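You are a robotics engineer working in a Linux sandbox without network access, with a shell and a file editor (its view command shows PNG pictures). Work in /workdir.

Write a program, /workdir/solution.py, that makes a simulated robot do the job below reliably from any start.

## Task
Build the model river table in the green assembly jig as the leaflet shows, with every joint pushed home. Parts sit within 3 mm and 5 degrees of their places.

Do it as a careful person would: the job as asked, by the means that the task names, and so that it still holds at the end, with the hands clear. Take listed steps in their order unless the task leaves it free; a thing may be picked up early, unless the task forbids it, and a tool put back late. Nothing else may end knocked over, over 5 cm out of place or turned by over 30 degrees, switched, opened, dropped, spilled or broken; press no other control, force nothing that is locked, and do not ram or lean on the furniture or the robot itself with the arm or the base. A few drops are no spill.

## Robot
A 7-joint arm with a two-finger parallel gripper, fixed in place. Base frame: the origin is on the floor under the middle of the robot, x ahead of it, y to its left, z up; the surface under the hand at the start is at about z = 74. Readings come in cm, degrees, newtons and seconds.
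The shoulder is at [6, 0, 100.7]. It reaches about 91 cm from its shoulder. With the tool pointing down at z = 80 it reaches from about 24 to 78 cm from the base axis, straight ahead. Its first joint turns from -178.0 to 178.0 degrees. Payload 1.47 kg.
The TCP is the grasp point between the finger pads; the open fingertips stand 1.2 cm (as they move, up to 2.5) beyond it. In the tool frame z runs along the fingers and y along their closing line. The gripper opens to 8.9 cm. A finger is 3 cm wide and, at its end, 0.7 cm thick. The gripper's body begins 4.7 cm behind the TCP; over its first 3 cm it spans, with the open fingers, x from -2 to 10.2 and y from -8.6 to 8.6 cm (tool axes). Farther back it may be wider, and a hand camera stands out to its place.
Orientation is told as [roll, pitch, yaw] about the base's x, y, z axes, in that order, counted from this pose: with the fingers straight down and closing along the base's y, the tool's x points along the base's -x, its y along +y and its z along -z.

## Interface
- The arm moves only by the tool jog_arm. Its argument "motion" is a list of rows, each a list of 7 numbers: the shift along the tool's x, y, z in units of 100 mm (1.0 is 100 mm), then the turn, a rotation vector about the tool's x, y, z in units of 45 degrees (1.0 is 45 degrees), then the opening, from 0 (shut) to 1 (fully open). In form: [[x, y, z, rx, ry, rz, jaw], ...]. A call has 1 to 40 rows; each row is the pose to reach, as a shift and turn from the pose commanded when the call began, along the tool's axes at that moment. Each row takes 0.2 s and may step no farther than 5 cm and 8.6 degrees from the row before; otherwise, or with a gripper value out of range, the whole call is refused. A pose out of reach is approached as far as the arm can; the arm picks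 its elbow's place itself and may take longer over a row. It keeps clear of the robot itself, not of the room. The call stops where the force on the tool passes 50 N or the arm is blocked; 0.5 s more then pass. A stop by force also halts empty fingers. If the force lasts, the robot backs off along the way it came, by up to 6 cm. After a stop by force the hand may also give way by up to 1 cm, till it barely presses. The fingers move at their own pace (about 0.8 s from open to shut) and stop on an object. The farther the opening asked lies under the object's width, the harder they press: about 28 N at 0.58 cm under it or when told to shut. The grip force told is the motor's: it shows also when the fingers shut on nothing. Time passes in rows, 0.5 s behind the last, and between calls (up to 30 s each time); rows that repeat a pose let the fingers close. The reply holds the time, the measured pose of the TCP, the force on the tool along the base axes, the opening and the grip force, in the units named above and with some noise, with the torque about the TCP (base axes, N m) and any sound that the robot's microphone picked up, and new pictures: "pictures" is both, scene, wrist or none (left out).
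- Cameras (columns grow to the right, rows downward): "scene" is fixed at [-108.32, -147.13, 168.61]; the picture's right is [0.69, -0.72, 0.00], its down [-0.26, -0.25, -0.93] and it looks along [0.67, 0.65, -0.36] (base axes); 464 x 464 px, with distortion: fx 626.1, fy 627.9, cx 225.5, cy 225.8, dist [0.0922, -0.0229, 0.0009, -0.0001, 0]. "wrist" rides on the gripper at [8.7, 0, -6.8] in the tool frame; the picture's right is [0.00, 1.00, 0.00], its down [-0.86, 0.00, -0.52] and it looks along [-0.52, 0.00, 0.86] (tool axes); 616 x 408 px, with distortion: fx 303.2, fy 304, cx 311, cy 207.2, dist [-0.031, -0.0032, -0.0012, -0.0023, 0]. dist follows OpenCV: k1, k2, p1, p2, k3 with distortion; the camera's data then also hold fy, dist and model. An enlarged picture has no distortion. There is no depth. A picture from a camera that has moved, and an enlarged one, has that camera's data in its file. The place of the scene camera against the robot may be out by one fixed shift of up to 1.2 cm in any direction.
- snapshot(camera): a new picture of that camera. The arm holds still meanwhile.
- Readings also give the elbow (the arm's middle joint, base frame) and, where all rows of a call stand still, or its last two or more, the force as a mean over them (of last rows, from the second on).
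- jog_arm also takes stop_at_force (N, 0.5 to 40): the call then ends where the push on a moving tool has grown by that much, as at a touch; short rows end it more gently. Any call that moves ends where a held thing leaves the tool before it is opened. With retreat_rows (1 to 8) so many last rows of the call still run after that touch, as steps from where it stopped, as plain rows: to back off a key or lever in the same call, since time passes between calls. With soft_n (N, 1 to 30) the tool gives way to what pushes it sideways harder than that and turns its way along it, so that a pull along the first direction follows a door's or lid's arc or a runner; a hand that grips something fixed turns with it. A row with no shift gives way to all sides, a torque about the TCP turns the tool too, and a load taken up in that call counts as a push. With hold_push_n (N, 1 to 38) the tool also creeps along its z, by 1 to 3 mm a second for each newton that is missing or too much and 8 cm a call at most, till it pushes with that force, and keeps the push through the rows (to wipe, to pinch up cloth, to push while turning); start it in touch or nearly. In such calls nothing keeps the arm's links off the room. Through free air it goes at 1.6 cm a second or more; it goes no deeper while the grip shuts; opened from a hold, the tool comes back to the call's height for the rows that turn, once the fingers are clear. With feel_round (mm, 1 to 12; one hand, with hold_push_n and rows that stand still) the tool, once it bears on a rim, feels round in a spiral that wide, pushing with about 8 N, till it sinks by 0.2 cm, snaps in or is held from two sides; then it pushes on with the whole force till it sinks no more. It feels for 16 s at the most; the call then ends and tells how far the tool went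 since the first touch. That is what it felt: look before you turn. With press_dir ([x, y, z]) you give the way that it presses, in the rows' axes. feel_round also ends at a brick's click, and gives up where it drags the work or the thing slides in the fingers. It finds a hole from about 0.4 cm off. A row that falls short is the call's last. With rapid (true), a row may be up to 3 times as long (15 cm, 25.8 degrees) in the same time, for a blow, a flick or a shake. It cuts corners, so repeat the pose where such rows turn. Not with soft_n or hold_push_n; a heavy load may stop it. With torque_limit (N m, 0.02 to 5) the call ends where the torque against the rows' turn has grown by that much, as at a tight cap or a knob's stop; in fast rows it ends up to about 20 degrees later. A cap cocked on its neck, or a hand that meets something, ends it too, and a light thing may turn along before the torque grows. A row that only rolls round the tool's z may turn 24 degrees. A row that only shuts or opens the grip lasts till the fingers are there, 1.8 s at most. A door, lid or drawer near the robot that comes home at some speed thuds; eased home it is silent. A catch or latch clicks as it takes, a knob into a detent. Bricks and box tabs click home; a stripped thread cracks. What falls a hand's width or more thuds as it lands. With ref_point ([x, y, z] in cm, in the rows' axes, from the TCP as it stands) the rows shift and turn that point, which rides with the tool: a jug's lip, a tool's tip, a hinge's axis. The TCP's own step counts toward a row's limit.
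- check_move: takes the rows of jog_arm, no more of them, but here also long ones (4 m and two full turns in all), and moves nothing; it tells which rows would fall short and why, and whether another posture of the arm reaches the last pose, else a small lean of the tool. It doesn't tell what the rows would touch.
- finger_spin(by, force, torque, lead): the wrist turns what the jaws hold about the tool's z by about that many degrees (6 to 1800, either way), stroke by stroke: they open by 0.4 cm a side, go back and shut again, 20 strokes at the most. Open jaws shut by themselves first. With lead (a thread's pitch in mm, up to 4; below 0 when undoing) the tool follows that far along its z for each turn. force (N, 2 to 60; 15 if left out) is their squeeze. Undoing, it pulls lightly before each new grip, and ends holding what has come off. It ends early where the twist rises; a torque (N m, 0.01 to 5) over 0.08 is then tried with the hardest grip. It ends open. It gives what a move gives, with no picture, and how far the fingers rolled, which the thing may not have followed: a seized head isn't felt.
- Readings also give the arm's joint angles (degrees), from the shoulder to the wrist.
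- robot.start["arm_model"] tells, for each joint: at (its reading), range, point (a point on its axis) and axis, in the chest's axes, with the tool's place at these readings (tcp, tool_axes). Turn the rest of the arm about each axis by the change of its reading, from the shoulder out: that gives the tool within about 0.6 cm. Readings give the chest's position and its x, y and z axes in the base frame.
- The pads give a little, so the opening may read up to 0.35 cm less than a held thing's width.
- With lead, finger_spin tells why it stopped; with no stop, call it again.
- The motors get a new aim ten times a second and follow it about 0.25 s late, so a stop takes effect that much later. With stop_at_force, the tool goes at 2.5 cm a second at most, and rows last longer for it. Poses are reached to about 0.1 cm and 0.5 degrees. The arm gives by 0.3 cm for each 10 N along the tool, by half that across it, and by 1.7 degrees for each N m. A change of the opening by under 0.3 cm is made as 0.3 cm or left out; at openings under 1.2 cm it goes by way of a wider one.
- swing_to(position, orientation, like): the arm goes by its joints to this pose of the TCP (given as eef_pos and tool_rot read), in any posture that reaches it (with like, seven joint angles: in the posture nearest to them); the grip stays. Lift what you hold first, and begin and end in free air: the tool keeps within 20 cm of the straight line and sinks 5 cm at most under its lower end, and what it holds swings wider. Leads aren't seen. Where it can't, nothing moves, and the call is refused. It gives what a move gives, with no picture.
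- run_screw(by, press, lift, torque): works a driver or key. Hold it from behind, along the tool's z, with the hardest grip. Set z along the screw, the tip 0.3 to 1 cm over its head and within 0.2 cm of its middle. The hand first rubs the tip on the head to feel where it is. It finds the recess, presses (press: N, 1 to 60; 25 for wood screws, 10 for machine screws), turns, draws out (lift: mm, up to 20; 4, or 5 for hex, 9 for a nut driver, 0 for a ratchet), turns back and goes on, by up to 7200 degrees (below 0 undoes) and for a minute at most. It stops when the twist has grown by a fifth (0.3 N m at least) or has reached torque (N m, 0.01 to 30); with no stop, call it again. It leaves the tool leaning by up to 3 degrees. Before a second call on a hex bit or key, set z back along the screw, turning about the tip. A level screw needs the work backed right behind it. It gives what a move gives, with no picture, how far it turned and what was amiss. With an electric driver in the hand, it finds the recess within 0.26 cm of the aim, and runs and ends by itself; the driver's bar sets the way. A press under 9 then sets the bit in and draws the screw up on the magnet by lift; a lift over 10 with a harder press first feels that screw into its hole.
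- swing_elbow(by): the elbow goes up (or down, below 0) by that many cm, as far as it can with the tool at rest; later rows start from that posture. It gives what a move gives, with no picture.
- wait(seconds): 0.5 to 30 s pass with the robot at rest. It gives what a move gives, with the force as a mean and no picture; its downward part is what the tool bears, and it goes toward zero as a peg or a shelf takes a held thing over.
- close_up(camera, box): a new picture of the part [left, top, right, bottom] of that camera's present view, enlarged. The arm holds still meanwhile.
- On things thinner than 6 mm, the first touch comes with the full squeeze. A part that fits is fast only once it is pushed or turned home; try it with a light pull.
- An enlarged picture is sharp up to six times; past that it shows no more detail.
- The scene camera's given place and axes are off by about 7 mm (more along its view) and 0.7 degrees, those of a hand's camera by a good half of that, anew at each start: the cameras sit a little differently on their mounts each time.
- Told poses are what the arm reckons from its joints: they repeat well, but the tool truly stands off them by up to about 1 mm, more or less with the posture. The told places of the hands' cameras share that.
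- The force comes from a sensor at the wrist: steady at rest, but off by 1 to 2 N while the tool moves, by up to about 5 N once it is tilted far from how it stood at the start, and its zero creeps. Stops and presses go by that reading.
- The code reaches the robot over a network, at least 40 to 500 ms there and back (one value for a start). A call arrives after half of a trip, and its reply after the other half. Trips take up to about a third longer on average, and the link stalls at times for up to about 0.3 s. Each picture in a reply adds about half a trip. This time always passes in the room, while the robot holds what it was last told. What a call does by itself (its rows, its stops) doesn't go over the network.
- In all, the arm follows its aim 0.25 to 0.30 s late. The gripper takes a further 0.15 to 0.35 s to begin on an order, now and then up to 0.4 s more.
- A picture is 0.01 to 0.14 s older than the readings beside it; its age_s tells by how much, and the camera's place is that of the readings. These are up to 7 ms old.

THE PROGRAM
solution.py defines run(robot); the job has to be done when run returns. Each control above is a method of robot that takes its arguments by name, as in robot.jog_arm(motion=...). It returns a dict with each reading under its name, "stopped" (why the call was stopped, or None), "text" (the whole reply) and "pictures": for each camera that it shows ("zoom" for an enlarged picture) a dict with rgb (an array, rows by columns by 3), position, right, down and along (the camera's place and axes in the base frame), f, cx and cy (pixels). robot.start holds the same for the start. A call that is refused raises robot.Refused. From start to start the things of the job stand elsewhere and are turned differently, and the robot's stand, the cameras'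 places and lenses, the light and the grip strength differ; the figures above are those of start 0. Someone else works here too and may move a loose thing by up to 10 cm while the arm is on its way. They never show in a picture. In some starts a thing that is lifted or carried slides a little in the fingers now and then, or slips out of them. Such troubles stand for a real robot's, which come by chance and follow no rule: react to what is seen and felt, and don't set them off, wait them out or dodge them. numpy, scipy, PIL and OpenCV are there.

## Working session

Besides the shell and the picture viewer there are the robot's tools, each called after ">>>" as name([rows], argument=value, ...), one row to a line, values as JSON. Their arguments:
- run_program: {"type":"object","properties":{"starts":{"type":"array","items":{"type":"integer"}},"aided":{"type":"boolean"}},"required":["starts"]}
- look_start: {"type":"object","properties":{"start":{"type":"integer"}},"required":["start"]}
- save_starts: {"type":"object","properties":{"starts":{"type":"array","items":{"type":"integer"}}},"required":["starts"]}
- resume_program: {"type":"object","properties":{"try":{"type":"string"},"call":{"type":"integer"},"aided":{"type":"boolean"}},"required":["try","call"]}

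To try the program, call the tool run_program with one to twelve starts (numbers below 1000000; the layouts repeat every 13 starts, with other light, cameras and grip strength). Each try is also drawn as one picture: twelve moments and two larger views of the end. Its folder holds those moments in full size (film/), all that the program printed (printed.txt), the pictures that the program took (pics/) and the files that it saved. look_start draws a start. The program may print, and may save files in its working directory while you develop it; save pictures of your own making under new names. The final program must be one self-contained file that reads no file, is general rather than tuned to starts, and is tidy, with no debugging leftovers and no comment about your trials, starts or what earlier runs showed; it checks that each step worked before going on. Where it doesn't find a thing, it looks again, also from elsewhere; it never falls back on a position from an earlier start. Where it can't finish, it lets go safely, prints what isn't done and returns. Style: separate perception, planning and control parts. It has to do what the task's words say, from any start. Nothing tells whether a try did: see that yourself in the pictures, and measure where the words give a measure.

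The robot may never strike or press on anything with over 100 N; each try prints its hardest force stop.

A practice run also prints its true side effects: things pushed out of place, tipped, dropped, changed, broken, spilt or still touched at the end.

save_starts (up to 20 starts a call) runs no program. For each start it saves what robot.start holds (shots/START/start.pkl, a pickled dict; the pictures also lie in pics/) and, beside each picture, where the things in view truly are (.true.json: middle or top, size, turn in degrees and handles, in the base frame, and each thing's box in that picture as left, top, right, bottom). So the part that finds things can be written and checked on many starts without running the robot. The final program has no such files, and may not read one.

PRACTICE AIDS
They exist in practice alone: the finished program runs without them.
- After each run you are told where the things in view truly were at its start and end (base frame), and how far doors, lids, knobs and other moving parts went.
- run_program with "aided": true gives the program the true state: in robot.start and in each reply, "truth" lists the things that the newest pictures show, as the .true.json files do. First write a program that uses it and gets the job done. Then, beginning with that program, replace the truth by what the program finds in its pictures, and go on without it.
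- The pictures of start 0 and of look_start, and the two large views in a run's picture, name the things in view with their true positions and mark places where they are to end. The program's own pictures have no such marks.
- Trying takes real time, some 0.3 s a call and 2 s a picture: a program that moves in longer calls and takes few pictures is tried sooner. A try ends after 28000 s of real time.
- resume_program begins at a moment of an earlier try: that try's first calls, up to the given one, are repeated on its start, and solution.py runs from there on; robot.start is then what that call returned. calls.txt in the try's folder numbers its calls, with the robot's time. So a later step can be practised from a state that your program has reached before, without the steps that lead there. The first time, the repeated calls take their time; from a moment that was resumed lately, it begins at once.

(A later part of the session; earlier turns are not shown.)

```bash
cd /workdir; cat src/80_job.py src/90_run.py; cat src/30_locate.py
```

```text
# ======================================================================================
# The job
# ======================================================================================

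class Job:
    """Works through the leaflet; after a setback it looks again and goes on from what it finds."""
    SETBACKS = 10               # at one step
    MOVES = 8                   # of one part from place to place on the bench

    def __init__(self, robot):
        self.world = World()
        arm = Arm(robot)
        self.planner = Planner(arm.kinematics, self.world)
        self.hand = Hand(arm, Eye(arm), self.planner)
        self.scout = Scout(self.hand)
        self.review_due = False     # all fitted parts have to be looked over before the work goes on

    def build(self):
        """Tells whether the table was finished."""
        setbacks = collections.Counter()
        while max(setbacks.values(), default=0) < self.SETBACKS:
            try:
                if not self.advance():
                    return True
                checkpoint(self)
            except Exception as error:
                setbacks[len(self.world.open_steps())] += getattr(error, "weight", 1)
                print(f"Setback: {error}.")
                isinstance(error, Trouble) or log(traceback.format_exc()[-1500:])
                checkpoint(self)
        return False

    def wind_up(self):
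        """Sets down whatever is still held, and takes the hand clear of the bench."""
        hand = self.hand
        for action in (self.put_away, hand.set_down_here, hand.park):
            try:
                if hand.held or action == hand.park:
                    action()
            except Exception as error:
                print(f"Setback: {error}.")

    def advance(self):
        """Does the next thing that is due; tells whether there was one."""
        world, steps = self.world, self.world.open_steps()
        lost = [thing for thing in world.things if thing.lost]
        if world.area is None:
            self.scout.survey()
        elif self.hand.held:
            self.put_away()
        elif lost:
            self.scout.search(lost[0])
        elif steps and (seated := world.find_seated()):
            thing, thing.step, thing.seat = seated
            self.review_due = True
        elif self.review_due and world.fitted():
            self.secure(world.fitted())
            self.review_due = False
        elif not steps:
            return False
        elif thing := self.planner.hemmed_in():
            self.relocate(thing)
        else:
            self.fit(world.next_step())
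        return True

    def fit(self, step):
        """Fits a part for the step, or else moves what has to be moved before it can."""
        world, planner = self.world, self.planner
        parts = sorted(world.loose(step.kind), key=lambda thing: planner.kinematics.polar(thing.pose)[0])
        for thing in parts:
            if choice := planner.choose_grip(thing, step):
                log("==== step", self.world.steps.index(step), step.kind.name, "t", self.hand.arm.reading["time_s"])
                self.scout.sight(thing, choice[0])
                if choice := planner.choose_grip(thing, step):
                    grip, opening, seat = choice
                    self.hand.take(thing, grip, opening)
                    self.review_due = True
                    self.hand.insert(step, seat)
                    self.secure([thing] + (world.fitted(BEARER) if step.kind is WALNUT else []))
                    self.review_due = step.kind in (STRETCHER, WEDGE, RIVER) or (step.kind is BEARER and not world.loose(BEARER))
                    return
        parts = world.blocking(step) or parts
        for thing in parts:
            clasp = planner.choose_clasp(thing)
            firm = clasp and not thing.misses and bite(thing.kind, clasp[0].shut, clasp[0].width) > min(0.7, 0.6 * thing.kind.shape.size.min())
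            if not firm and thing.moves < self.MOVES // 2 and (drag := planner.choose_drag(thing)):
                log("==== drag", thing.kind.name, drag[1][:2, 3], drag[0][:3, 2], "t", self.hand.arm.reading["time_s"])
                thing.moves += 1
                return self.hand.drag(thing, *drag)
            if clasp:
                return self.relocate(thing)
        for thing in parts:
            if neighbour := planner.in_the_way(thing):
                return self.relocate(neighbour, away_from=[thing])
        parts[0].lost, parts[0].misses = True, ()
        raise Trouble(f"the hand can't get at the {step.kind.name}")

    def relocate(self, thing, away_from=()):
        log("==== relocate", thing.kind.name, "t", self.hand.arm.reading["time_s"])
        thing.moves += 1
        self.scout.sight(thing, self.planner.choose_clasp(thing)[0])
        clasp = self.planner.choose_clasp(thing)
        if clasp is None or thing.moves > self.MOVES:
            raise Trouble(f"the {thing.kind.name} can't be brought to where it can be taken")
        log("clasp", clasp[0].cost, clasp[1], (thing.pose @ clasp[0].tool)[:3, 2], clasp[0].tool[:3, 3])
        self.hand.take(thing, *clasp)
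        self.put_away(away_from)

    def put_away(self, away_from=()):
        """Sets the held part down where it can be taken for its step."""
        hand = self.hand
        spot = self.planner.choose_spot(hand.held, hand.hold, hand.width, away_from)
        log("spot", None if spot is None else twist_of(spot))
        hand.set_down(hand.origin if spot is None else spot)

    def secure(self, things):
        """Checks that fitted parts are home, presses those that stand proud, and gives up those that are out."""
        world, before = self.world, [thing.pose for thing in things]
        for thing, pose, fit in zip(things, before, self.scout.inspect(things)):
            if world.is_pinned(thing) and not is_missing(fit):
                thing.pose = thing.pose if is_home(thing) else pose
                continue
            if thing.kind is WEDGE and world.loose(WEDGE) and fit.sound and stands_proud(thing) and misfit(thing)[1] < 1:
                continue        # it sinks as its fellow goes in, and is pressed after that
            for effort in (1, 1, 1.5, 2, 2.5):
                due = fit.sound and stands_proud(thing) and (effort == 1 or not is_home(thing))
                if not (due and self.hand.press(thing, effort * thing.step.push)):
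                    break
                fit, = self.scout.inspect([thing])
            if is_missing(fit) or not is_home(thing):
                world.loosen(thing)
                thing.lost = not fit.sound
                raise Trouble(f"the {thing.kind.name} is not in its seat")


def run(robot):
    job = Job(robot)
    finished = job.build()
    job.wind_up()
    if finished:
        print("The table is built, and every part was seen in its seat.")
    else:
        print("Not done:", ", ".join(f"fitting a {step.kind.name}" for step in job.world.open_steps()) or "the last check")
# Leeways: how far a pose may be off along and about x, y and z; for a held part in the tool's axes.
ON_BENCH = (1.0, 1.0, 0.08, 0.1, 0.1, 6.0)
UNCALIBRATED = (1.0, 1.0, 0.3, 0.3, 0.3, 5.0)
IN_SLOT = (0.5, 0.5, 0.05, 2.0, 2.0, 3.0)
IN_PLACE = (0.15, 0.15, 0.15, 1.5, 1.5, 1.5)
ASKEW = (0.5, 0.5, 0.5, 5.0, 5.0, 4.0)
FIRM_IN_HAND = (0.06, 0.06, 0.04, 0.3, 0.2, 1.0)
SUNK_IN_HAND = (0.06, 0.06, 0.6, 0.3, 0.2, 1.0)
LOOSE_IN_HAND = (0.5, 0.1, 0.5, 0.5, 5.0, 1.5)
ANYHOW = (0.7, 0.7, 0.7, 12.0, 12.0, 12.0)
# Ways in which a part may have slid in the fingers: aside, down, and swung.
SLIDES = [*itertools.product((0,), (0, 0.7, 1.4, 2.1), (0, -5, 5, -11, 11, -20, 20, -30, 30)),
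          *itertools.product((-0.7, 0.7), (0, 0.7), (0, -6, 6))]


@dataclass(eq=False)
class Thing:
    kind: Kind
    pose: np.ndarray
    step: "Step" = None         # once it is fitted: its step of the leaflet,
    seat: np.ndarray = None     # and the pose that the leaflet gives it
    lost: bool = False          # it has left the pose and has to be looked for
    moves: int = 0              # how often it has been put somewhere else on the bench
    misses: tuple = ()          # the fingertips' poses at which the hand failed to take it

    @property
    def boxes(self):
        return self.kind.shape.boxes.at(self.pose)

    @property
    def middle(self):
        return carry(self.pose, self.kind.shape.centre)


def occluding(others, thing):
    """The shapes and poses of those near enough to hide some of the thing."""
    return [(other.kind.shape, other.pose) for other in others if other is not thing and other.boxes.gap_to(thing.boxes, 12) < 12]


def refit(thing, shots, others, leeway, reach, about=None, guess=None):
    """Fits a thing first in the wide pictures, then in the enlarged ones."""
    shape, occluders, guess = thing.kind.shape, occluding(others, thing), thing.pose if guess is None else guess
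    wide, enlarged = ([shot for shot in shots if shot.enlarged is which] for which in (False, True))
    rough = fit_pose(shape, guess, wide, leeway, reach, occluders, about)
    fine = fit_pose(shape, guess, enlarged, leeway, 0.2, occluders, about, rough.pose)
    return fine if fine.seen > 0.3 * rough.seen else rough


def clearly_better(fit, other):
    return other.support < 0.8 * fit.support or other.weakest < 0.65 * fit.weakest or (fit.sound and not other.sound)


def fit_held(thing, tool, shots, others, least, likely):
    """A held part's pose: where it was in the fingers, unless the pictures show that it has sunk or swung.

    A right pose should have the support `least`; failing that, the `likely` poses are tried too.
    """
    about = invert(thing.pose) @ tool
    firm = best = refit(thing, shots, others, FIRM_IN_HAND, 0.2, about)
    if thing.kind is WEDGE and best.support > least and best.weakest > 0.42:
        return best             # seen from one side only, so small a part would also fit a little nearer, on its bevels
    for leeway, reach in ((SUNK_IN_HAND, 0.8), (LOOSE_IN_HAND, 0.2), (LOOSE_IN_HAND, 0.6)):
        fit = refit(thing, shots, others, leeway, reach, about, best.pose)
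        best = fit if clearly_better(fit, best) else best
    doubtful = thing.kind not in (LEG, WEDGE) and (best is not firm or best.weakest < 0.45)
    if doubtful or best.support < max(least, 0.55) or not best.sound:
        guesses = [tool @ shift(aside, 0, sunk) @ turn(y=swung) @ invert(about) for aside, sunk, swung in SLIDES]
        fit = max((refit(thing, shots, others, LOOSE_IN_HAND, 0.6, about, guess) for guess in guesses + likely), key=lambda fit: fit.merit)
        best = fit if clearly_better(fit, best) or (best is not firm and fit.merit > best.merit + 0.15) else best
    return best


def fit_in_place(thing, shots, others):
    """A fitted part's pose: where it was left, unless the pictures show it higher up or askew."""
    best = refit(thing, shots, others, IN_PLACE, 0.5)
    if best.support > 0.75:
        return best
    guesses = [shift(z=height) @ thing.seat for height in np.arange(0, thing.step.entry + 0.5, 0.6)]
    fit = best_first([refit(thing, shots, others, ASKEW, 0.7, guess=guess) for guess in guesses])[0]
    return fit if clearly_better(fit, best) and fit.support * fit.seen > 0.8 * best.support * best.seen else best


def on_bench(kind, attitude, point):
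    """The pose in which a thing has this attitude and rests on the bench with its middle over the point."""
    corners, middle = carry(attitude, kind.shape.vertices), carry(attitude, kind.shape.centre)
    return shift(*(point[:2] - middle[:2]), BENCH - corners[:, 2].min()) @ attitude


def squared(kind, pose, distance, angle):
    """The pose flat on the bench that lies within this distance and angle of the given one, or None."""
    up = max(-kind.shape.bases @ pose[:3, :3].T, key=lambda normal: normal[2])
    tilt, middle = np.degrees(np.arccos(min(1.0, up[2]))), carry(pose, kind.shape.centre)
    flat = on_bench(kind, turn(*unit(np.cross(up, (0, 0, 1))) * tilt) @ pose, middle)
    return flat if tilt < angle and abs(carry(flat, kind.shape.centre)[2] - middle[2]) < distance else None


def fit_flat(thing, pose, shots, others, reach):
    """Fits a thing that rests on the bench, on the same face as in the pose."""
    return refit(thing, shots, others, ON_BENCH, reach, invert(pose) @ shift(*carry(pose, thing.kind.shape.centre)), pose)


def fit_loose(thing, shots, others):
    """A loose thing's pose, near the one it was last seen in."""
    flat = squared(thing.kind, thing.pose, 0.45, max(2.5, 40 / thing.kind.shape.size.max()))
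    if flat is not None:
        best = fit_flat(thing, flat, shots, others, 0.9)
    else:
        best = refit(thing, shots, others, IN_SLOT if thing.kind in (LEG, WEDGE) and thing.pose[2, 2] > 0.99 else IN_PLACE, 0.9)
    if not (best.sound and best.support > 0.7):
        fit = refit(thing, shots, others, ASKEW, 0.9)
        best = fit if clearly_better(fit, best) else best
    if best.sound and thing.kind in TOP_TESTS:
        flipped = best.pose @ shift(z=2.2 if thing.kind is STRETCHER else 1.6) @ turn(x=180)
        votes = [TOP_TESTS[thing.kind](pose, shots, occluding(others, thing)) for pose in (best.pose, flipped)]
        best.pose = flipped if votes[1] > votes[0] + 0.1 else best.pose
    return best


def long_slots_shown(pose, shots, occluders):
    """Above 0 if the pictures show the stretcher's slots as long as they are in its top; below 0 if shorter."""
    vote = 0.0
    for shot, end in itertools.product(shots, (-1, 1)):
        points = carry(pose, [(end * x, 0, 2.2) for x in (10.6, 11.34, 11.9)])
        if shot.enlarged and shot.sees(points).all() and in_sight(shot.eye, points, [(STRETCHER.shape, pose)] + occluders).all():
            slot, telling, solid = sample(shot.log_image(1), shot.project(points)[0][None])[0]
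            vote += np.linalg.norm(telling - solid) - 0.35 * np.linalg.norm(slot - solid)
    return vote


def dowels_shown(pose, shots, occluders):
    """Above 0 if the pictures show the ends of the bearer's dowels; below 0 if they ought to and don't."""
    ends, high = copy.copy(BEARER.shape), BEARER.shape.points[:, 2] > 3
    ends.points, ends.tangents = ends.points[high], ends.tangents[high]
    fit = fit_pose(ends, pose, shots, FIRM_IN_HAND, 0.2, occluders)
    return (fit.support - 0.3) * fit.seen


TOP_TESTS = {STRETCHER: long_slots_shown, BEARER: dowels_shown}     # by their edges alone, these also fit upside down


def alike(kind, first, second, distance, angle):
    middle = shift(*kind.shape.centre)
    return any(np.less(difference(first @ middle, second @ turn(z=half) @ middle), (distance, angle)).all() for half in (0, 180)[:1 + kind.symmetric])


def fit_anyhow(thing, poses, places, shots, others):
    """Fits of a part from the poses, and from each of the different good places as it is and laid flat; the best first."""
    kind, flats, askew = thing.kind, [], []
    for score, pose in places:
        if score > 0.7 * places[0][0]:
            for guesses, guess in ((flats, squared(kind, pose, 1.0, 40)), (askew, pose)):
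                if guess is not None and not any(alike(kind, guess, other, 1.0, 18) for other in guesses):
                    guesses.append(guess)
    fits = [fit_loose(Thing(kind, pose), shots, others) for pose in poses]
    fits += [fit_flat(Thing(kind, guess), guess, shots, others, 0.9) for guess in flats[:8]]
    fits += [refit(Thing(kind, guess), shots, others, ANYHOW, 0.9) for guess in askew[:20]]
    return best_first([fit for fit in fits if carry(fit.pose, kind.shape.vertices)[:, 2].min() > BENCH - 0.3])


def best_first(fits):
    """Fits by their support; one that hides most of the part behind other things proves little."""
    most = max((fit.seen for fit in fits), default=0.0)
    return sorted(fits, key=lambda fit: -fit.support * min(fit.seen, 0.4 * most))


def identify(plan, wanted, known, calibrated):
    """Finds up to the wanted number of each kind on the bench, apart from the known things."""
    leeway, least, candidates = (ON_BENCH, 0.52, []) if calibrated else (UNCALIBRATED, 0.3, [])
    for kind, count in wanted.items():
        for score, pose in plan.matches(kind, known, 3 * count + 6 * (kind.material == "cherry")):
            shots = nearest_shots(plan.shots, pose[:3, 3], 3)
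            fit = max((fit_pose(kind.shape, guess, shots, leeway, 0.9) for guess in turned_about(kind, pose)), key=lambda fit: fit.support)
            level = shift(*fit.pose[:2, 3], pose[2, 3]) @ turn(z=heading(fit.pose[:3, 0]))
            candidates.append((score * fit.support, fit, Thing(kind, level)))
    found = []
    for merit, fit, thing in sorted(candidates, key=lambda candidate: -candidate[0]):
        missing = wanted[thing.kind] - sum(other.kind is thing.kind for other in found)
        free = all(thing.boxes.gap_to(other.boxes) > -0.7 for other in known + found)
        if merit > 0.15 and fit.support > least and missing and free:
            log("identified", thing.kind.name, thing.middle, merit, fit.support, fit.weakest)
            found.append(thing)
    return found


def turned_about(kind, pose):
    """The pose and, for a thing whose ends differ, the one with the ends swapped."""
    middle = shift(*kind.shape.centre)
    return [pose] if kind.symmetric else [pose, pose @ middle @ turn(z=180) @ invert(middle)]


def find_leaflet(plan, jig):
    """The leaflet stands behind the jig; its lower edge is where white paper meets the bench."""
    layer = plan.layer("paper", BENCH)
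    half, best = int(26 / plan.CELL), (0.0, None)
    behind = carry(invert(jig), np.dstack([plan.grid, np.zeros(layer.shape)]))
    allowed = (behind[..., 1] > 6) & (behind[..., 1] < 35) & (np.abs(behind[..., 0]) < 30)
    for angle in heading(jig[:3, 0]) + np.arange(-30, 31, 2):
        def patch(*corners):
            mask = plan.outline([carry(turn(z=angle), box_corners(*corners))], half)
            return mask / mask.sum()
        kernel = (patch((-21, 0, 0), (21, 1.5, 0)) - 0.8 * patch((-21, -2, 0), (21, -0.3, 0))
                  - 0.1 * (patch((-24, 0, 0), (-21.5, 1.5, 0)) + patch((21.5, 0, 0), (24, 1.5, 0))))
        score = cv2.filter2D(layer, -1, kernel) * allowed
        cell = np.unravel_index(score.argmax(), score.shape)
        if score[cell] > best[0]:
            best = (score[cell], shift(*plan.grid[cell], BENCH) @ turn(z=angle))
    return [Thing(LEAFLET, best[1])] if best[0] > 0.2 else []


def find_clutter(plan, things):
    """Small boxes over whatever is neither bare bench nor one of the things."""
    grid = plan.grid[::4, ::4]
    points = np.c_[grid.reshape(-1, 2), np.full(grid[..., 0].size, BENCH)]
    known = Boxes.joined(thing.boxes for thing in things).grown(1.0)
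    bare, looks = np.zeros(len(points)), np.zeros(len(points))
    for shot in plan.shots:
        seen = shot.sees(points)
        seen[seen] = ~known.hide(shot.eye, points[seen])
        bare[seen] += sample(likeness(shot, "bench", plan.tint), shot.project(points[seen])[0])
        looks[seen] += 1
    odd = ndimage.binary_opening((bare < 0.3 * looks).reshape(grid.shape[:2]), np.ones((2, 2)))
    return Boxes.spanning([[point - (0.6, 0.6, 0), point + (0.6, 0.6, 2)] for point in points[odd.ravel()]])


HOLDER_SLOTS = [(LEG, -7.5, 90), (LEG, -2.5, 90), (WEDGE, 2.8, 0), (WEDGE, 7.2, 0)]


def slotted(holder):
    return [Thing(kind, holder.pose @ shift(x, 0, 0.8) @ turn(z=angle)) for kind, x, angle in HOLDER_SLOTS]


def holder_contents(shots, holder, tint):
    """The legs and wedges that stand in the slotted block; the red wedges tell its two ends apart."""
    def redness(pose):
        tops = carry(pose, [(x, 0, z) for kind, x, _ in HOLDER_SLOTS if kind is WEDGE for z in (3.0, 4.0, 5.0)])
        return sum(sample(likeness(shot, "padauk", tint), shot.project(tops)[0][None]).sum()
                   for shot in nearest_shots(shots, holder.middle, 3))
    holder.pose = max(holder.pose, holder.pose @ turn(z=180), key=redness)
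    return slotted(holder)


def screw_cross(shot, expected, tint):
    """The pixel at the middle of the cross in the screw head near the expected point, or None."""
    pixel, depth = shot.project(expected)
    radius = 0.35 * shot.focal[0] / depth
    colours = shot.colours()
    metal = ndimage.binary_fill_holes(colours[..., 0] - tint[0] > -0.05)
    labels, _ = ndimage.label(ndimage.binary_opening(metal, iterations=max(1, int(0.15 * radius))))
    areas = np.bincount(labels.ravel()) / (np.pi * radius ** 2)
    heads = [labels == label for label in np.nonzero((areas > 0.4) & (areas < 1.8))[0] if label]
    heads = [head for head in heads if np.linalg.norm(ndimage.center_of_mass(head)[::-1] - pixel) < 4 * radius]
    if len(heads) != 1:
        return None
    brush = cv2.getStructuringElement(cv2.MORPH_ELLIPSE, (int(0.6 * radius) | 1,) * 2)
    grooves = cv2.morphologyEx(colours[..., 2], cv2.MORPH_BLACKHAT, brush)
    grooves *= ndimage.binary_erosion(heads[0], iterations=max(1, int(0.15 * radius)))
    if grooves.max() < 0.3:
        return None
    return np.array(ndimage.center_of_mass(np.clip((grooves / grooves.max() - 0.3) / 0.3, 0, 1))[::-1])


def calibrate(views, jig):
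    """The error of the camera's mount and the jig's pose; each view is a list of (shot, screw, pixel) sightings.

    The told pose of each view is allowed a small error of its own.
    """
    def misses(unknowns):
        mount_error, screws = pose_of(unknowns[0]), carry(jig @ pose_of(unknowns[1]), JIG_SCREWS)
        errors = []
        for view, slip in zip(views, unknowns[2:]):
            for shot, screw, pixel in view:
                local = carry(invert(shot.tool @ pose_of(slip) @ invert(shot.tool) @ shot.told @ mount_error), screws[screw])
                errors.append(local[:2] - local[2] * (pixel - shot.middle) / shot.focal)
        return np.array(errors)
    leeway = np.array([(0.4,) * 6, (2, 2, 0.15, 0.1, 0.1, 5)] + [(0.025, 0.025, 0.025, 0.03, 0.03, 0.03)] * len(views))
    scaled = np.zeros(leeway.size)
    for scale in (20, 3):
        scaled = least_squares(lambda x: np.r_[misses(x.reshape(-1, 6) * leeway).ravel() / 0.007, x], scaled, loss="cauchy", f_scale=scale).x
    unknowns = scaled.reshape(-1, 6) * leeway
    log("slips", unknowns[2:].std(0) * 10)
    return pose_of(unknowns[0]), jig @ pose_of(unknowns[1]), np.linalg.norm(misses(unknowns), axis=1)
```

```bash
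cd /workdir; cat dev/calt.py; cat dev/x_dev.py dev/x_state.py; cat src/60_arm.py src/65_eye.py
```

```text
import glob,re,numpy as np
from scipy.spatial.transform import Rotation as R
np.set_printoptions(precision=2,suppress=True,linewidth=200)
rows=[]
for r in sorted(glob.glob('/workdir/runs/03[6-9]_*')+glob.glob('/workdir/runs/04*_*')):
    try: L=open(r+'/log.txt').read()
    except: continue
    m=re.findall(r'slips \[(.*?)\]\ncalibration \[.*?\] \[(.*?)\] \[(.*?)\] \[(.*?)\] \[(.*?)\]',L)
    if not m: continue
    sl,n,me,jp,res=m[-1]; f=lambda s:np.array(s.replace(',',' ').split(),float)
    jp=f(jp); M=R.from_rotvec(jp[3:],degrees=True).as_matrix(); tilt=np.degrees(M[:2,2])
    hov=len(re.findall(r'^hover \(',L,re.M)); steps=len(re.findall(r'^hover \(0, 0\)',L,re.M)); nud=hov-steps
    rows.append((abs(jp[2]-74.9),f'{r[14:]} n{len(f(n))} sl {f(sl)[:3].mean():.2f} me {f(me)} jig {jp[:3]} tilt {tilt} nudges {nud}'))
for _,s in sorted(rows)[::-1][:22]: print(s)
print(len(rows)); 
for _,s in sorted(rows)[::-1][22:]:
    if not s.endswith('nudges 0'): print(s)
_N = [0, 0]
import builtins
def print(*a, **k):
    if __name__ not in ('lib', '__main__'):
        with open('log.txt', 'a') as h: builtins.print(*a, **k, file=h)
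        if not str(a[0]).startswith(('Setback', 'The table', 'Not done', 'cpu', 'RESULT')): return
    builtins.print(*a, **k)
def log(*a):
    print(*[round(float(x), 2) if isinstance(x, (float, np.floating)) else x for x in a])
def keep(tag, thing, world, shots, fit):
    _N[0] += 1
    if tag == 'inspect' and shots is _LAST[0]: shots = _LAST[1]
    else: _LAST[:] = [shots, _N[0]]
    dump(dict(thing=thing, pose=fit.pose, world=world, shots=shots), f'k{_N[0]:03d}_{tag}_{thing.kind.name.replace(" ", "")}.pkl', world)
    print(f'[k{_N[0]}]', end=' ')
_LAST = [None, 0]
_CALLS = [0]
class Counting:
    def __init__(self, robot): self._r = robot
    def __getattr__(self, n):
        v = getattr(self._r, n)
        if n in ('jog_arm', 'swing_to', 'close_up', 'snapshot', 'check_move', 'wait'):
            def f(**k):
                r = v(**k)
                _CALLS[0] += 1
                return r
            return f
        return v
def checkpoint(job):
    dump(job, f'c{_CALLS[0]:04d}.pkl', job.world, job.hand.arm.robot)
    print(f'[c{_CALLS[0]}]')
RESUME = None
_run, _Job = run, Job
def run(robot):
    global Job
    robot = Counting(robot)
    if RESUME:
        job = undump(RESUME, robot); job.hand.arm.reading = robot.start; _CALLS[0] = int(RESUME[-8:-4])
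        def Job(robot):
            global Job
            Job = _Job
            return job
    _Job.SETBACKS = 7
    _run(robot)
    import resource; print('cpu', round(time.process_time()), 'MB', resource.getrusage(0).ru_maxrss//1024)


import pickle, os, sys, time, traceback, types
np.set_printoptions(precision=2, suppress=True, linewidth=200)
KINDS = {k.name: k for k in (FOOT, RAIL, LEG, STRETCHER, WEDGE, BEARER, WALNUT, RIVER, JIG, HOLDER, LEAFLET)}
_G = globals()
class _P(pickle.Pickler):
    def persistent_id(self, o):
        if isinstance(o, Kind): return ('kind', o.name)
        if o is getattr(self, 'robot', self): return ('robot',)
        if isinstance(o, type) and _G.get(o.__name__) is o and o.__module__ == _G['__name__']: return ('class', o.__name__)
        if isinstance(o, Step): return ('step', self.steps.index(o))
        if isinstance(o, dict) and 'eef_pos' in o: return ('reading', [(k, v) for k, v in o.items() if k in ('eef_pos', 'tool_rot', 'finger_gap', 'time_s', 'contact_force')])
        if isinstance(o, Shot): return ('shot', {k: v for k, v in vars(o).items() if k != '_blurred'})
class _U(pickle.Unpickler):
    def persistent_load(self, i):
        if i[0] == 'shot':
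            s = Shot.__new__(Shot); s.__dict__.update(i[1]); s._blurred = {}; return s
        return {'kind': lambda: KINDS[i[1]], 'robot': lambda: self.robot, 'class': lambda: _G[i[1]], 'step': lambda: self.steps[i[1]], 'reading': lambda: dict(i[1])}[i[0]]()
def dump(obj, f, world, robot=None):
    with open(f, 'wb') as h:
        p = _P(h); p.steps = world.steps
        if robot is not None: p.robot = robot
        p.dump(obj)
def undump(f, robot=None):
    u = _U(open(f, 'rb')); u.robot = robot; u.steps = leaflet_steps(); return u.load()
# ======================================================================================
# Control
# ======================================================================================

class Arm:
    """Sends moves to the robot and keeps track of the commanded pose, `aim`."""

    def __init__(self, robot):
        self.robot = robot
        self.kinematics = Kinematics(robot.start)
        self.reading = robot.start
        self.aim = self.pose
        self.opening = min(FULL_GAP, self.gap)

    @property
    def pose(self):
        rotation = Rotation.from_euler("xyz", self.reading["tool_rot"], degrees=True).as_matrix()
        return make_pose(self.reading["eef_pos"], rotation) @ FINGERS_DOWN

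    @property
    def gap(self):
        return self.reading["finger_gap"]

    def send(self, poses, **options):
        """One call, with a row for each pose. Tells whether it ran to its end."""
        back = invert(self.aim)
        rows = [np.r_[twist_of(back @ pose) / [10, 10, 10, 45, 45, 45], self.opening / FULL_GAP].tolist() for pose in poses]
        self.reading = self.robot.jog_arm(motion=rows, **{"pictures": "none", **options})
        distance, angle = difference(self.pose, poses[-1])
        ended = not self.reading["stopped"] and distance < 1.5 and angle < 4
        self.aim = poses[-1] if ended else self.nearest_on([self.aim] + poses)
        ended or log("stopped:", self.reading["stopped"], distance, angle, self.reading["contact_force"], self.gap)
        return ended

    def nearest_on(self, poses):
        """A stopped call leaves the aim on the rows' line, as far along as the tool got."""
        line, reached = [pose for a, b in zip(poses, poses[1:]) for pose in [a] + between(a, b, 0.05, 0.5)], self.pose
        nearest = min(line, key=lambda pose: np.dot(difference(pose, reached), (1, 0.1)))
        return nearest if np.dot(difference(nearest, reached), (1, 0.1)) < 0.5 else reached

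    def follow(self, poses, **options):
        """Goes through the poses, in as many calls as that takes."""
        batch = []
        for pose in poses:
            if len(batch) == 40 or (batch and difference(self.aim, pose)[1] > 150):
                if not self.send(batch, **options):
                    return False
                batch = []
            batch.append(pose)
        return self.send(batch, **options)

    def rest(self, rows=2, **options):
        return self.send([self.aim] * rows, **options)

    def set_opening(self, gap):
        if gap != self.opening:
            self.opening = gap
            self.rest(1)
            self.rest(2)

    def swing(self, goal):
        """Goes by the joints, into the posture with the elbow above the line to the hand; tells whether the arm could."""
        joints = self.kinematics.posture(goal)
        if joints is None:
            return False
        angles = Rotation.from_matrix((goal @ FINGERS_DOWN)[:3, :3]).as_euler("xyz", degrees=True)
        try:
            self.reading = self.robot.swing_to(position=goal[:3, 3].tolist(), orientation=angles.tolist(), like=joints.tolist())
        except self.robot.Refused:
            return False
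        self.aim = self.pose if self.reading["stopped"] else goal
        return not self.reading["stopped"]

    def raise_elbow(self, allowed):
        """Rows let the elbow stray aside; beyond the allowed angle it is brought back. Tells whether nothing stopped that."""
        joints = self.kinematics.posture(self.aim)
        if joints is not None and np.abs(wrap(joints - self.reading["joint angles"])).max() > allowed:
            np.abs(wrap(joints - self.reading["joint angles"])).max() > 40 and log("swing by", joints - self.reading["joint angles"])
            self.swing(self.aim)
        return not self.reading["stopped"]


class Eye:
    """Takes pictures with the hand camera and measures things in them."""

    def __init__(self, arm):
        self.arm = arm
        self.mount_error = np.eye(4)
        self.mount_readings = []    # how far the camera's told place on the tool lies from the usual one
        self.tint = bench_tint(self.shot(arm.robot.start["pictures"]["wrist"]))

    def shot(self, picture, enlarged=False):
        if not enlarged:
            self.mount_readings.append(twist_of(invert(self.arm.pose @ CAMERA_MOUNT) @ told_pose(picture)))
        mount = CAMERA_MOUNT @ pose_of(np.median(self.mount_readings, axis=0))
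        return Shot(picture, self.mount_error, self.arm.gap, mount, enlarged)

    def look(self):
        self.arm.rest(3, pictures="wrist")
        return self.shot(self.arm.reading["pictures"]["wrist"])

    def enlarge(self, wide, pixel, factor):
        size = np.array(wide.rgb.shape[1::-1], float)
        corner = np.clip(pixel - size / factor / 2, 0, size - size / factor)
        reply = self.arm.robot.close_up(camera="wrist", box=np.r_[corner, corner + size / factor].tolist())
        return self.shot(reply["pictures"]["zoom"], enlarged=True)

    def details(self, wide, points, most):
        """Enlarged pictures that between them show most of the points."""
        pixels, depth = wide.project(points)
        factor = np.clip(np.median(depth) / wide.focal[0] / 0.018, 2, 6)
        half = np.array(wide.rgb.shape[1::-1]) / factor / 2 * 0.92
        shots, left = [], pixels
        while len(shots) < most and len(left) > 0.08 * len(pixels):
            middles = np.concatenate([left[::5] + half * offset for offset in ((0, 0), (0, 0.8), (0, -0.8), (0.8, 0), (-0.8, 0))])
            inside = (np.abs(left - middles[:, None]) < half).all(2)
            chosen = inside[inside.sum(1).argmax()]
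            shots.append(self.enlarge(wide, (left[chosen].min(0) + left[chosen].max(0)) / 2, factor))
            left = left[~chosen]
        return shots

    def photograph(self, things, others, most=3, wide=None):
        """The present view, and enlarged pictures of what it shows of the things."""
        wide = wide or self.look()
        points = np.concatenate([carry(thing.pose, thing.kind.shape.points[visible_edges(thing.kind.shape, thing.pose, wide, occluding(others, thing))])
                                 for thing in things])
        return [wide] + (self.details(wide, points, most) if len(points) >= 8 else [])
```

```bash
cd /workdir; python3 dev/calt.py; ls dev; grep -n -A3 -B1 slips runs/041_start63/log.txt | head; ls runs/041_start63 | head -20; ls runs/041_start63/pics | head -70 | tr '\n' ' '
```

```text
041_start63 n8 sl 0.42 me [ 0.13 -0.3  -0.84 -0.2  -0.28  0.24] jig [51.22  3.31 75.2 ] tilt [-0.78  0.12] nudges 18
040_start50 n8 sl 0.31 me [ 0.28  0.02  0.47 -0.27 -0.72  0.07] jig [50.72  3.04 75.09] tilt [0.17 0.23] nudges 4
040_start54 n15 sl 0.53 me [-0.1  -0.43 -0.   -0.25 -0.07  0.49] jig [47.88 38.26 75.  ] tilt [0.19 0.09] nudges 0
040_start56 n8 sl 0.12 me [ 0.22 -0.24 -0.56  0.09  0.17 -0.51] jig [47.9  38.18 74.82] tilt [-0.05 -0.04] nudges 1
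039_start45 n8 sl 0.11 me [ 0.2  -0.22 -0.49  0.17  0.1   0.05] jig [37.08 41.7  74.82] tilt [0.12 0.07] nudges 0
038_start30 n8 sl 0.13 me [-0.15  0.1   0.55  0.13  0.25 -0.28] jig [47.76 38.23 74.83] tilt [ 0.1  -0.05] nudges 0
041_start68 n8 sl 0.09 me [-0.38 -0.15  0.45 -0.    0.7  -0.01] jig [47.83 31.06 74.84] tilt [0.03 0.03] nudges 1
038_start37 n8 sl 0.09 me [0.03 0.49 0.33 0.15 0.33 0.08] jig [50.77  3.27 74.85] tilt [ 0.04 -0.08] nudges 0
038_start35 n8 sl 0.14 me [ 0.33  0.04 -0.69  0.22 -0.21 -0.15] jig [50.86  3.17 74.85] tilt [-0.1   0.04] nudges 0
038_start33 n8 sl 0.12 me [-0.51 -0.19  0.11 -0.13  0.46  0.27] jig [50.81 -6.83 74.85] tilt [0.04 0.06] nudges 1
039_start48 n8 sl 0.09 me [ 0.15  0.18  0.22 -0.19 -0.3   0.28] jig [50.81  3.2  74.95] tilt [-0.06  0.03] nudges 0
041_start73 n8 sl 0.13 me [-0.09 -0.03  0.12 -0.42  0.05 -0.16] jig [30.12 48.76 74.86] tilt [-0.08  0.12] nudges 0
041_start64 n8 sl 0.11 me [-0.33  0.17  0.68 -0.04 -0.16  0.09] jig [50.88  3.24 74.86] tilt [-0.1  -0.08] nudges 5
040_start51 n8 sl 0.08 me [-0.18 -0.16  0.53 -0.09  0.03 -0.27] jig [50.76  3.22 74.86] tilt [-0.   -0.03] nudges 0
039_start49 n8 sl 0.10 me [-0.31  0.12 -0.39 -0.27 -0.06 -0.04] jig [44.22 34.68 74.86] tilt [ 0.04 -0.07] nudges 4
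040_start57 n8 sl 0.10 me [ 0.23 -0.17  0.17  0.11  0.02 -0.01] jig [47.74 38.24 74.94] tilt [0.01 0.02] nudges 0
041_start65 n8 sl 0.12 me [0.13 0.23 0.77 0.03 0.35 0.12] jig [50.83  3.24 74.93] tilt [-0.1  -0.12] nudges 0
039_start42 n8 sl 0.14 me [ 0.03 -0.42  0.38  0.01 -0.6   0.24] jig [47.76 31.06 74.87] tilt [0.07 0.16] nudges 0
039_start41 n8 sl 0.08 me [-0.02  0.02 -0.34 -0.25 -0.36 -0.25] jig [47.87 38.14 74.87] tilt [-0.07 -0.  ] nudges 0
038_start36 n8 sl 0.09 me [-0.14 -0.14  0.39 -0.75 -0.06  0.21] jig [44.25 34.65 74.87] tilt [0.   0.01] nudges 0
041_start62 n8 sl 0.14 me [-0.27 -0.19 -0.33  0.04 -0.11 -0.4 ] jig [44.24 34.67 74.88] tilt [ 0.01 -0.07] nudges 4
039_start40 n8 sl 0.09 me [ 0.03  0.67  0.11 -0.03 -0.12 -0.15] jig [50.82 -1.8  74.88] tilt [-0.01 -0.  ] nudges 0
48
039_start37 n8 sl 0.09 me [0.02 0.5  0.31 0.13 0.35 0.05] jig [50.76  3.28 74.88] tilt [ 0.06 -0.07] nudges 1
039_start46 n8 sl 0.10 me [ 0.41 -0.04  0.23  0.15  0.1  -0.01] jig [50.79 -6.79 74.92] tilt [-0.02  0.04] nudges 8
041_start67 n8 sl 0.10 me [ 0.23 -0.63  0.07  0.14 -0.25 -0.02] jig [47.83 38.23 74.89] tilt [-0.02 -0.05] nudges 6
040_start52 n8 sl 0.18 me [ 0.05 -0.24 -0.48 -0.01  0.11  0.38] jig [50.7   3.25 74.89] tilt [0.13 0.04] nudges 8
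038_start27 n8 sl 0.16 me [-0.25  0.11 -0.45  0.24  0.32  0.01] jig [50.89 -1.79 74.89] tilt [-0.18 -0.04] nudges 4
039_start31 n8 sl 0.11 me [-0.19  0.03 -0.72  0.19 -0.24 -0.05] jig [47.9  38.17 74.9 ] tilt [-0.09 -0.09] nudges 2
038_start26 n8 sl 0.10 me [-0.28 -0.35  0.27  0.36  0.28 -0.31] jig [50.83  3.23 74.9 ] tilt [-0.03 -0.1 ] nudges 4
a.png
b.png
base.py
build.sh
c.png
cal.py
calt.py
dropsim.py
ed.py
i1.pkl
i2.pkl
lay.py
lib.py
lib_add.py
m_scene.png
m_wrist.png
map.py
mk.sh
mkd.sh
mont.py
n1.txt
n2.txt
n3.txt
noisesim.py
ov.py
plansim.py
rect.py
rect2.py
refit.py
show.py
slips.py
src_v1
summ.sh
surv.py
t.py
t1.py
t10.py
t11.py
t12.py
t13.py
t14.py
t15.py
t16.py
t17.py
t18.py
t19.py
t2.py
t20.py
t21.py
t22.py
t23.py
t24.py
t25.py
t26.py
t27.py
t28.py
t29.py
t3.py
t30.py
t31.py
t32.py
t33.py
t4.py
t40.py
t41.py
t42.py
t43.py
t5.py
t50.py
t51.py
t52.py
t53.py
t54.py
t55.py
t56.py
t57.py
t6.py
t62.py
t7.py
t8.py
t9.py
tflip.py
th.py
th2.py
th3.py
thover.py
tw.py
wedges.py
world0.pkl
world1.pkl
world10.pkl
world11.pkl
world2.pkl
world3.pkl
world4.pkl
world5.pkl
world6.pkl
world7.pkl
world8.pkl
world9.pkl
x_dev.py
x_dev2.py
x_drop.py
x_hand.py
x_leaf.py
x_state.py
x_survey.py
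x_t1.py
x_w.py
12-identified foot [ 28.51 -23.77  75.3 ] 0.32 0.5 0.42
13:slips [0.38 0.49 0.4  0.18 0.21 0.12]
14-calibration [ 0.01  0.    0.01 -0.03  0.05  0.03] [3, 4, 3, 4, 3, 4, 4, 4] [ 0.13 -0.3  -0.84 -0.2  -0.28  0.24] [ 51.22   3.31  75.2    0.52  -0.71 -89.77] [0.01 0.01 0.02]
15-identified walnut half [48.67 25.28 74.8 ] 0.85 0.92 0.78
16-identified walnut half [48.63 43.39 74.8 ] 0.77 0.83 0.71
c0090.pkl
c0138.pkl
c0219.pkl
c0329.pkl
c0437.pkl
c0574.pkl
c0587.pkl
c0619.pkl
c0686.pkl
c0743.pkl
c0773.pkl
c0866.pkl
c0909.pkl
c0984.pkl
c1046.pkl
c1096.pkl
c1150.pkl
c1180.pkl
c1249.pkl
c1316.pkl
000_scene.json 000_scene.png 000_wrist.json 000_wrist.png 006_wrist.json 006_wrist.png 008_wrist.json 008_wrist.png 011_wrist.json 011_wrist.png 013_wrist.json 013_wrist.png 016_wrist.json 016_wrist.png 018_wrist.json 018_wrist.png 021_wrist.json 021_wrist.png 023_wrist.json 023_wrist.png 026_wrist.json 026_wrist.png 036_wrist.json 036_wrist.png 037_zoom.json 037_zoom.png 038_zoom.json 038_zoom.png 039_zoom.json 039_zoom.png 040_zoom.json 040_zoom.png 045_wrist.json 045_wrist.png 046_zoom.json 046_zoom.png 047_zoom.json 047_zoom.png 048_zoom.json 048_zoom.png 049_zoom.json 049_zoom.png 055_wrist.json 055_wrist.png 056_zoom.json 056_zoom.png 057_zoom.json 057_zoom.png 058_zoom.json 058_zoom.png 063_wrist.json 063_wrist.png 064_zoom.json 064_zoom.png 065_zoom.json 065_zoom.png 066_zoom.json 066_zoom.png 067_zoom.json 067_zoom.png 073_wrist.json 073_wrist.png 074_zoom.json 074_zoom.png 075_zoom.json 075_zoom.png 076_zoom.json 076_zoom.png 081_wrist.json 081_wrist.png 
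```

```bash
cd /workdir; cat src/00_head.py; sed -n 1,120p src/20_vision.py
```

```text
"""Builds the model river table in the green jig, in the order of the leaflet.

Lengths are in cm, angles in degrees, forces in N; a pose is a 4 x 4 matrix.
Parts: geometry, models, perception, planning, control, and the job itself.
"""
import collections
import copy
import itertools
from dataclasses import dataclass
from typing import NamedTuple

import cv2
import numpy as np
from scipy import ndimage
from scipy.interpolate import CubicSpline
from scipy.optimize import least_squares
from scipy.spatial import ConvexHull
from scipy.spatial.transform import Rotation


class Trouble(Exception):
    """A step did not work out."""
    weight = 1                  # how many setbacks it counts for


class Impasse(Trouble):
    """A step did not work out, and is not likely to at another try."""
    weight = 4


# ======================================================================================
# Geometry
# ======================================================================================

def make_pose(position=(0, 0, 0), rotation=None):
    pose = np.eye(4)
    pose[:3, 3] = position
    if rotation is not None:
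        pose[:3, :3] = rotation
    return pose


def shift(x=0.0, y=0.0, z=0.0):
    return make_pose((x, y, z))


def turn(x=0.0, y=0.0, z=0.0):
    """The pose turned by this rotation vector."""
    return make_pose(rotation=cv2.Rodrigues(np.radians([x, y, z], dtype=float))[0])


def invert(pose):
    return np.linalg.inv(pose)


def carry(pose, points):
    return np.asarray(points, float) @ pose[:3, :3].T + pose[:3, 3]


def rotation_vector(pose):
    return Rotation.from_matrix(pose[:3, :3]).as_rotvec(degrees=True)


def twist_of(pose):
    """Shift and rotation vector of a pose, as six numbers."""
    return np.r_[pose[:3, 3], rotation_vector(pose)]


def pose_of(twist):
    return shift(*twist[:3]) @ turn(*twist[3:])


def difference(first, second):
    """Distance and angle between two poses."""
    twist = twist_of(invert(first) @ second)
    return np.linalg.norm(twist[:3]), np.linalg.norm(twist[3:])


def between(first, second, step, angle_step=7.5):
    """Evenly spaced poses after the first, up to the second."""
    twist = twist_of(invert(first) @ second)
    count = int(max(1, np.ceil(np.linalg.norm(twist[:3]) / step - 1e-6), np.ceil(np.linalg.norm(twist[3:]) / angle_step)))
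    return [first @ pose_of(twist * k / count) for k in range(1, count + 1)]


def heading(vector):
    return np.degrees(np.arctan2(vector[1], vector[0]))


def wrap(angle):
    return (angle + 180.0) % 360.0 - 180.0


def unit(vectors):
    return vectors / (np.linalg.norm(vectors, axis=-1, keepdims=True) + 1e-12)


def box_corners(low, high):
    return np.array(list(itertools.product(*zip(low, high))), float)


class Boxes:
    """A set of oriented boxes."""

    def __init__(self, centres, axes, halves):
        self.centres = np.reshape(centres, (-1, 3))
        self.axes = np.reshape(axes, (-1, 3, 3))
        self.halves = np.reshape(halves, (-1, 3))

    @classmethod
    def spanning(cls, spans):
        """Upright boxes, each given by two opposite corners."""
        spans = np.reshape(np.array(spans, float), (-1, 2, 3))
        return cls(spans.mean(1), np.tile(np.eye(3), (len(spans), 1, 1)), np.abs(spans[:, 1] - spans[:, 0]) / 2)

    @classmethod
    def joined(cls, sets):
        sets = list(sets) or [cls.spanning([])]
        return cls(*(np.concatenate([getattr(s, name) for s in sets]) for name in ("centres", "axes", "halves")))

    def at(self, pose):
        return Boxes(carry(pose, self.centres), pose[:3, :3] @ self.axes, self.halves)

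    def grown(self, margin):
        return Boxes(self.centres, self.axes, self.halves + margin)

    def corners(self):
        signs = box_corners((-1, -1, -1), (1, 1, 1))
        return (self.centres[:, None] + np.einsum("nij,nkj->nki", self.axes, signs * self.halves[:, None])).reshape(-1, 3)

    def gap_to(self, other, far=6.0):
        """The least gap between the two sets along a separating axis; below 0 they overlap."""
        apart = other.centres[None] - self.centres[:, None]
        radii = np.linalg.norm(self.halves, axis=1)[:, None] + np.linalg.norm(other.halves, axis=1)
        i, j = np.nonzero(np.linalg.norm(apart, axis=2) - radii < far)
        if not len(i):
            return far
        a, b = self.axes[i].transpose(0, 2, 1), other.axes[j].transpose(0, 2, 1)
        crossed = np.cross(a[:, :, None], b[:, None]).reshape(-1, 9, 3)
        axes = np.concatenate([a, b, unit(crossed)], axis=1)
        reach = (np.abs(axes @ self.axes[i]) @ self.halves[i][:, :, None]
                 + np.abs(axes @ other.axes[j]) @ other.halves[j][:, :, None])
        gaps = (np.abs(axes @ apart[i, j][:, :, None]) - reach)[..., 0]
        gaps[:, 6:][np.linalg.norm(crossed, axis=2) < 1e-3] = -np.inf
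        return min(far, gaps.max(1).min())

    def first_hit(self, eye, rays):
        """After how many of its lengths each ray from the eye meets a box."""
        hit = np.full(len(rays), np.inf)
        for centre, axes, half in zip(self.centres, self.axes, self.halves):
            start, ray = (eye - centre) @ axes, rays @ axes + 1e-9
            first, second = (-half - start) / ray, (half - start) / ray
            enter, leave = np.minimum(first, second).max(1), np.maximum(first, second).min(1)
            hit = np.where((enter < leave) & (enter > 0), np.minimum(hit, enter), hit)
        return hit

    def hide(self, eye, points):
        """Which of the points lie behind or in a box, seen from the eye."""
        return self.first_hit(eye, points - eye) < 1


# ======================================================================================
# Perception
# ======================================================================================

def told_pose(picture):
    u, _, vt = np.linalg.svd(np.c_[picture["right"], picture["down"], picture["along"]])
    return make_pose(picture["position"], u @ vt)


class Shot:
    """One picture of the hand camera. `told` is its reported pose, `mount` that on the tool, `mount_error` the correction."""

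    def __init__(self, picture, mount_error, gap, mount=CAMERA_MOUNT, enlarged=False):
        self.told = told_pose(picture)
        self.pose = self.told @ mount_error
        self.tool = self.told @ invert(mount)
        self.rgb = np.asarray(picture["rgb"])
        self.focal = np.array([picture["f"], picture.get("fy", picture["f"])], float)
        self.middle = np.array([picture["cx"], picture["cy"]], float)
        self.distortion = list(picture.get("dist", ()))
        self.enlarged = enlarged
        self.fingers = finger_boxes(gap).grown(0.08).at(self.tool)
        self._blurred = {}

    @property
    def eye(self):
        return self.pose[:3, 3]

    def project(self, points):
        """Pixel coordinates and depths of points."""
        local = (points - self.eye) @ self.pose[:3, :3]
        depth = np.maximum(local[..., 2], 1e-3)
        x, y = np.clip(local[..., 0] / depth, -1.6, 1.6), np.clip(local[..., 1] / depth, -1.6, 1.6)
        if self.distortion:
            k1, k2, p1, p2, k3 = self.distortion
            r2 = x * x + y * y
            gain = 1 + r2 * (k1 + r2 * (k2 + r2 * k3))
            x, y = (x * gain + 2 * p1 * x * y + p2 * (r2 + 2 * x * x),
                    y * gain + p1 * (r2 + 2 * y * y) + 2 * p2 * x * y)
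        return np.stack([x, y], axis=-1) * self.focal + self.middle, depth

    def covers(self, pixels, border=3):
        height, width = self.rgb.shape[:2]
        return ((pixels > border) & (pixels < [width - 1 - border, height - 1 - border])).all(-1)

    def sees(self, points):
        seen = self.covers(self.project(points)[0])
        seen[seen] = ~self.fingers.hide(self.eye, points[seen])
        return seen

    def depths(self, boxes):
        """For each pixel, the depth at which the boxes are met."""
        height, width = self.rgb.shape[:2]
        pixels = np.stack(np.meshgrid(np.arange(0.5, width, 2), np.arange(0.5, height, 2)), axis=-1)
        flat = cv2.undistortPoints(((pixels - self.middle) / self.focal).reshape(-1, 1, 2), np.eye(3), np.array(self.distortion or [0.0] * 5))
        hits = boxes.first_hit(self.eye, np.c_[flat[:, 0], np.ones(len(flat))] @ self.pose[:3, :3].T)
        return cv2.resize(np.minimum(hits, 1e3).reshape(pixels.shape[:2]).astype(np.float32), (width, height), interpolation=cv2.INTER_NEAREST)

    def log_image(self, blur):
        blur = round(blur * 2) / 2
        if blur not in self._blurred:
            self._blurred[blur] = cv2.GaussianBlur(np.log(self.rgb.astype(np.float32) + 25), (0, 0), blur)
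        return self._blurred[blur]

    def colours(self):
        """Log of red over green, of blue over green, and of green."""
        logs = np.log(cv2.GaussianBlur(self.rgb.astype(np.float32), (0, 0), 0.8) + 4)
        return np.dstack([logs[..., 0] - logs[..., 1], logs[..., 2] - logs[..., 1], logs[..., 1]])


def sample(image, pixels):
    """Bilinear values of an image at an array of pixel coordinates."""
    grid = pixels.reshape(len(pixels), -1, 2).astype(np.float32)
    values = cv2.remap(image, grid, None, cv2.INTER_LINEAR, borderMode=cv2.BORDER_REPLICATE)
    return values.reshape(pixels.shape[:-1] + image.shape[2:])


class EdgeMatches(NamedTuple):
    """For each model edge point, the nearest steps in the picture across that edge."""
    points: np.ndarray
    offsets: np.ndarray         # cm, at the point's distance
    strengths: np.ndarray       # 0 to 1
    slopes: np.ndarray          # change of the offset with the six numbers of the pose
    pixel: np.ndarray           # cm per pixel


def match_edges(shape, pose, about, shot, visible, reach):
    points, tangents = shape.points[visible], shape.tangents[visible]
    pixels, depth = shot.project(carry(pose, points))
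    ahead = shot.project(carry(pose, points + 0.01 * tangents))[0] - pixels
    pixel = depth / shot.focal[0]
    along = unit(ahead)
    across = along[:, ::-1] * [1, -1]
    step = np.maximum(0.7, reach / pixel / 16)
    image = shot.log_image(max(1.0, 0.8 * np.median(step)))
    grid = (pixels[:, None, None] + step[:, None, None, None]
            * (np.arange(-18, 19)[:, None, None] * across[:, None, None] + 1.5 * np.arange(-2, 3)[:, None] * along[:, None, None]))
    values = sample(image, grid)
    profile = values.mean(2)
    rise = np.linalg.norm(profile[:, 2:] - profile[:, :-2], axis=2)
    drift = np.linalg.norm(values[:, 1:-1, 4] - values[:, 1:-1, 0], axis=2) / 3
    before, here, after = rise[:, :-2], rise[:, 1:-1], rise[:, 2:]
    contrast = np.maximum(here - 1.5 * drift[:, 1:-1] - 0.012, 0)
    strength = contrast / (contrast + 0.05) * (here >= before) * (here > after) * shot.covers(grid[:, 2:-2, 2], 1)
    place = np.arange(-16, 17) + np.clip(0.5 * (after - before) / (2 * here - before - after + 1e-9), -0.5, 0.5)
    best = np.argsort(-strength, axis=1)[:, :5]
    slopes = np.empty((len(points), 6))
    for k, nudge in enumerate(np.eye(6) * 0.01):
        moved = shot.project(carry(pose @ about @ pose_of(nudge) @ invert(about), points))[0]
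        slopes[:, k] = ((moved - pixels) * across).sum(1) * pixel / 0.01
    usable = np.linalg.norm(ahead, axis=1) * pixel > 0.003
    offsets = np.take_along_axis(place, best, 1) * (step * pixel)[:, None]
    return EdgeMatches(points[usable], offsets[usable], np.take_along_axis(strength, best, 1)[usable],
                       slopes[usable], pixel[usable])


@dataclass
class Fit:
    pose: np.ndarray
    support: float = 0.0        # the share of the visible edges that the pictures show
```

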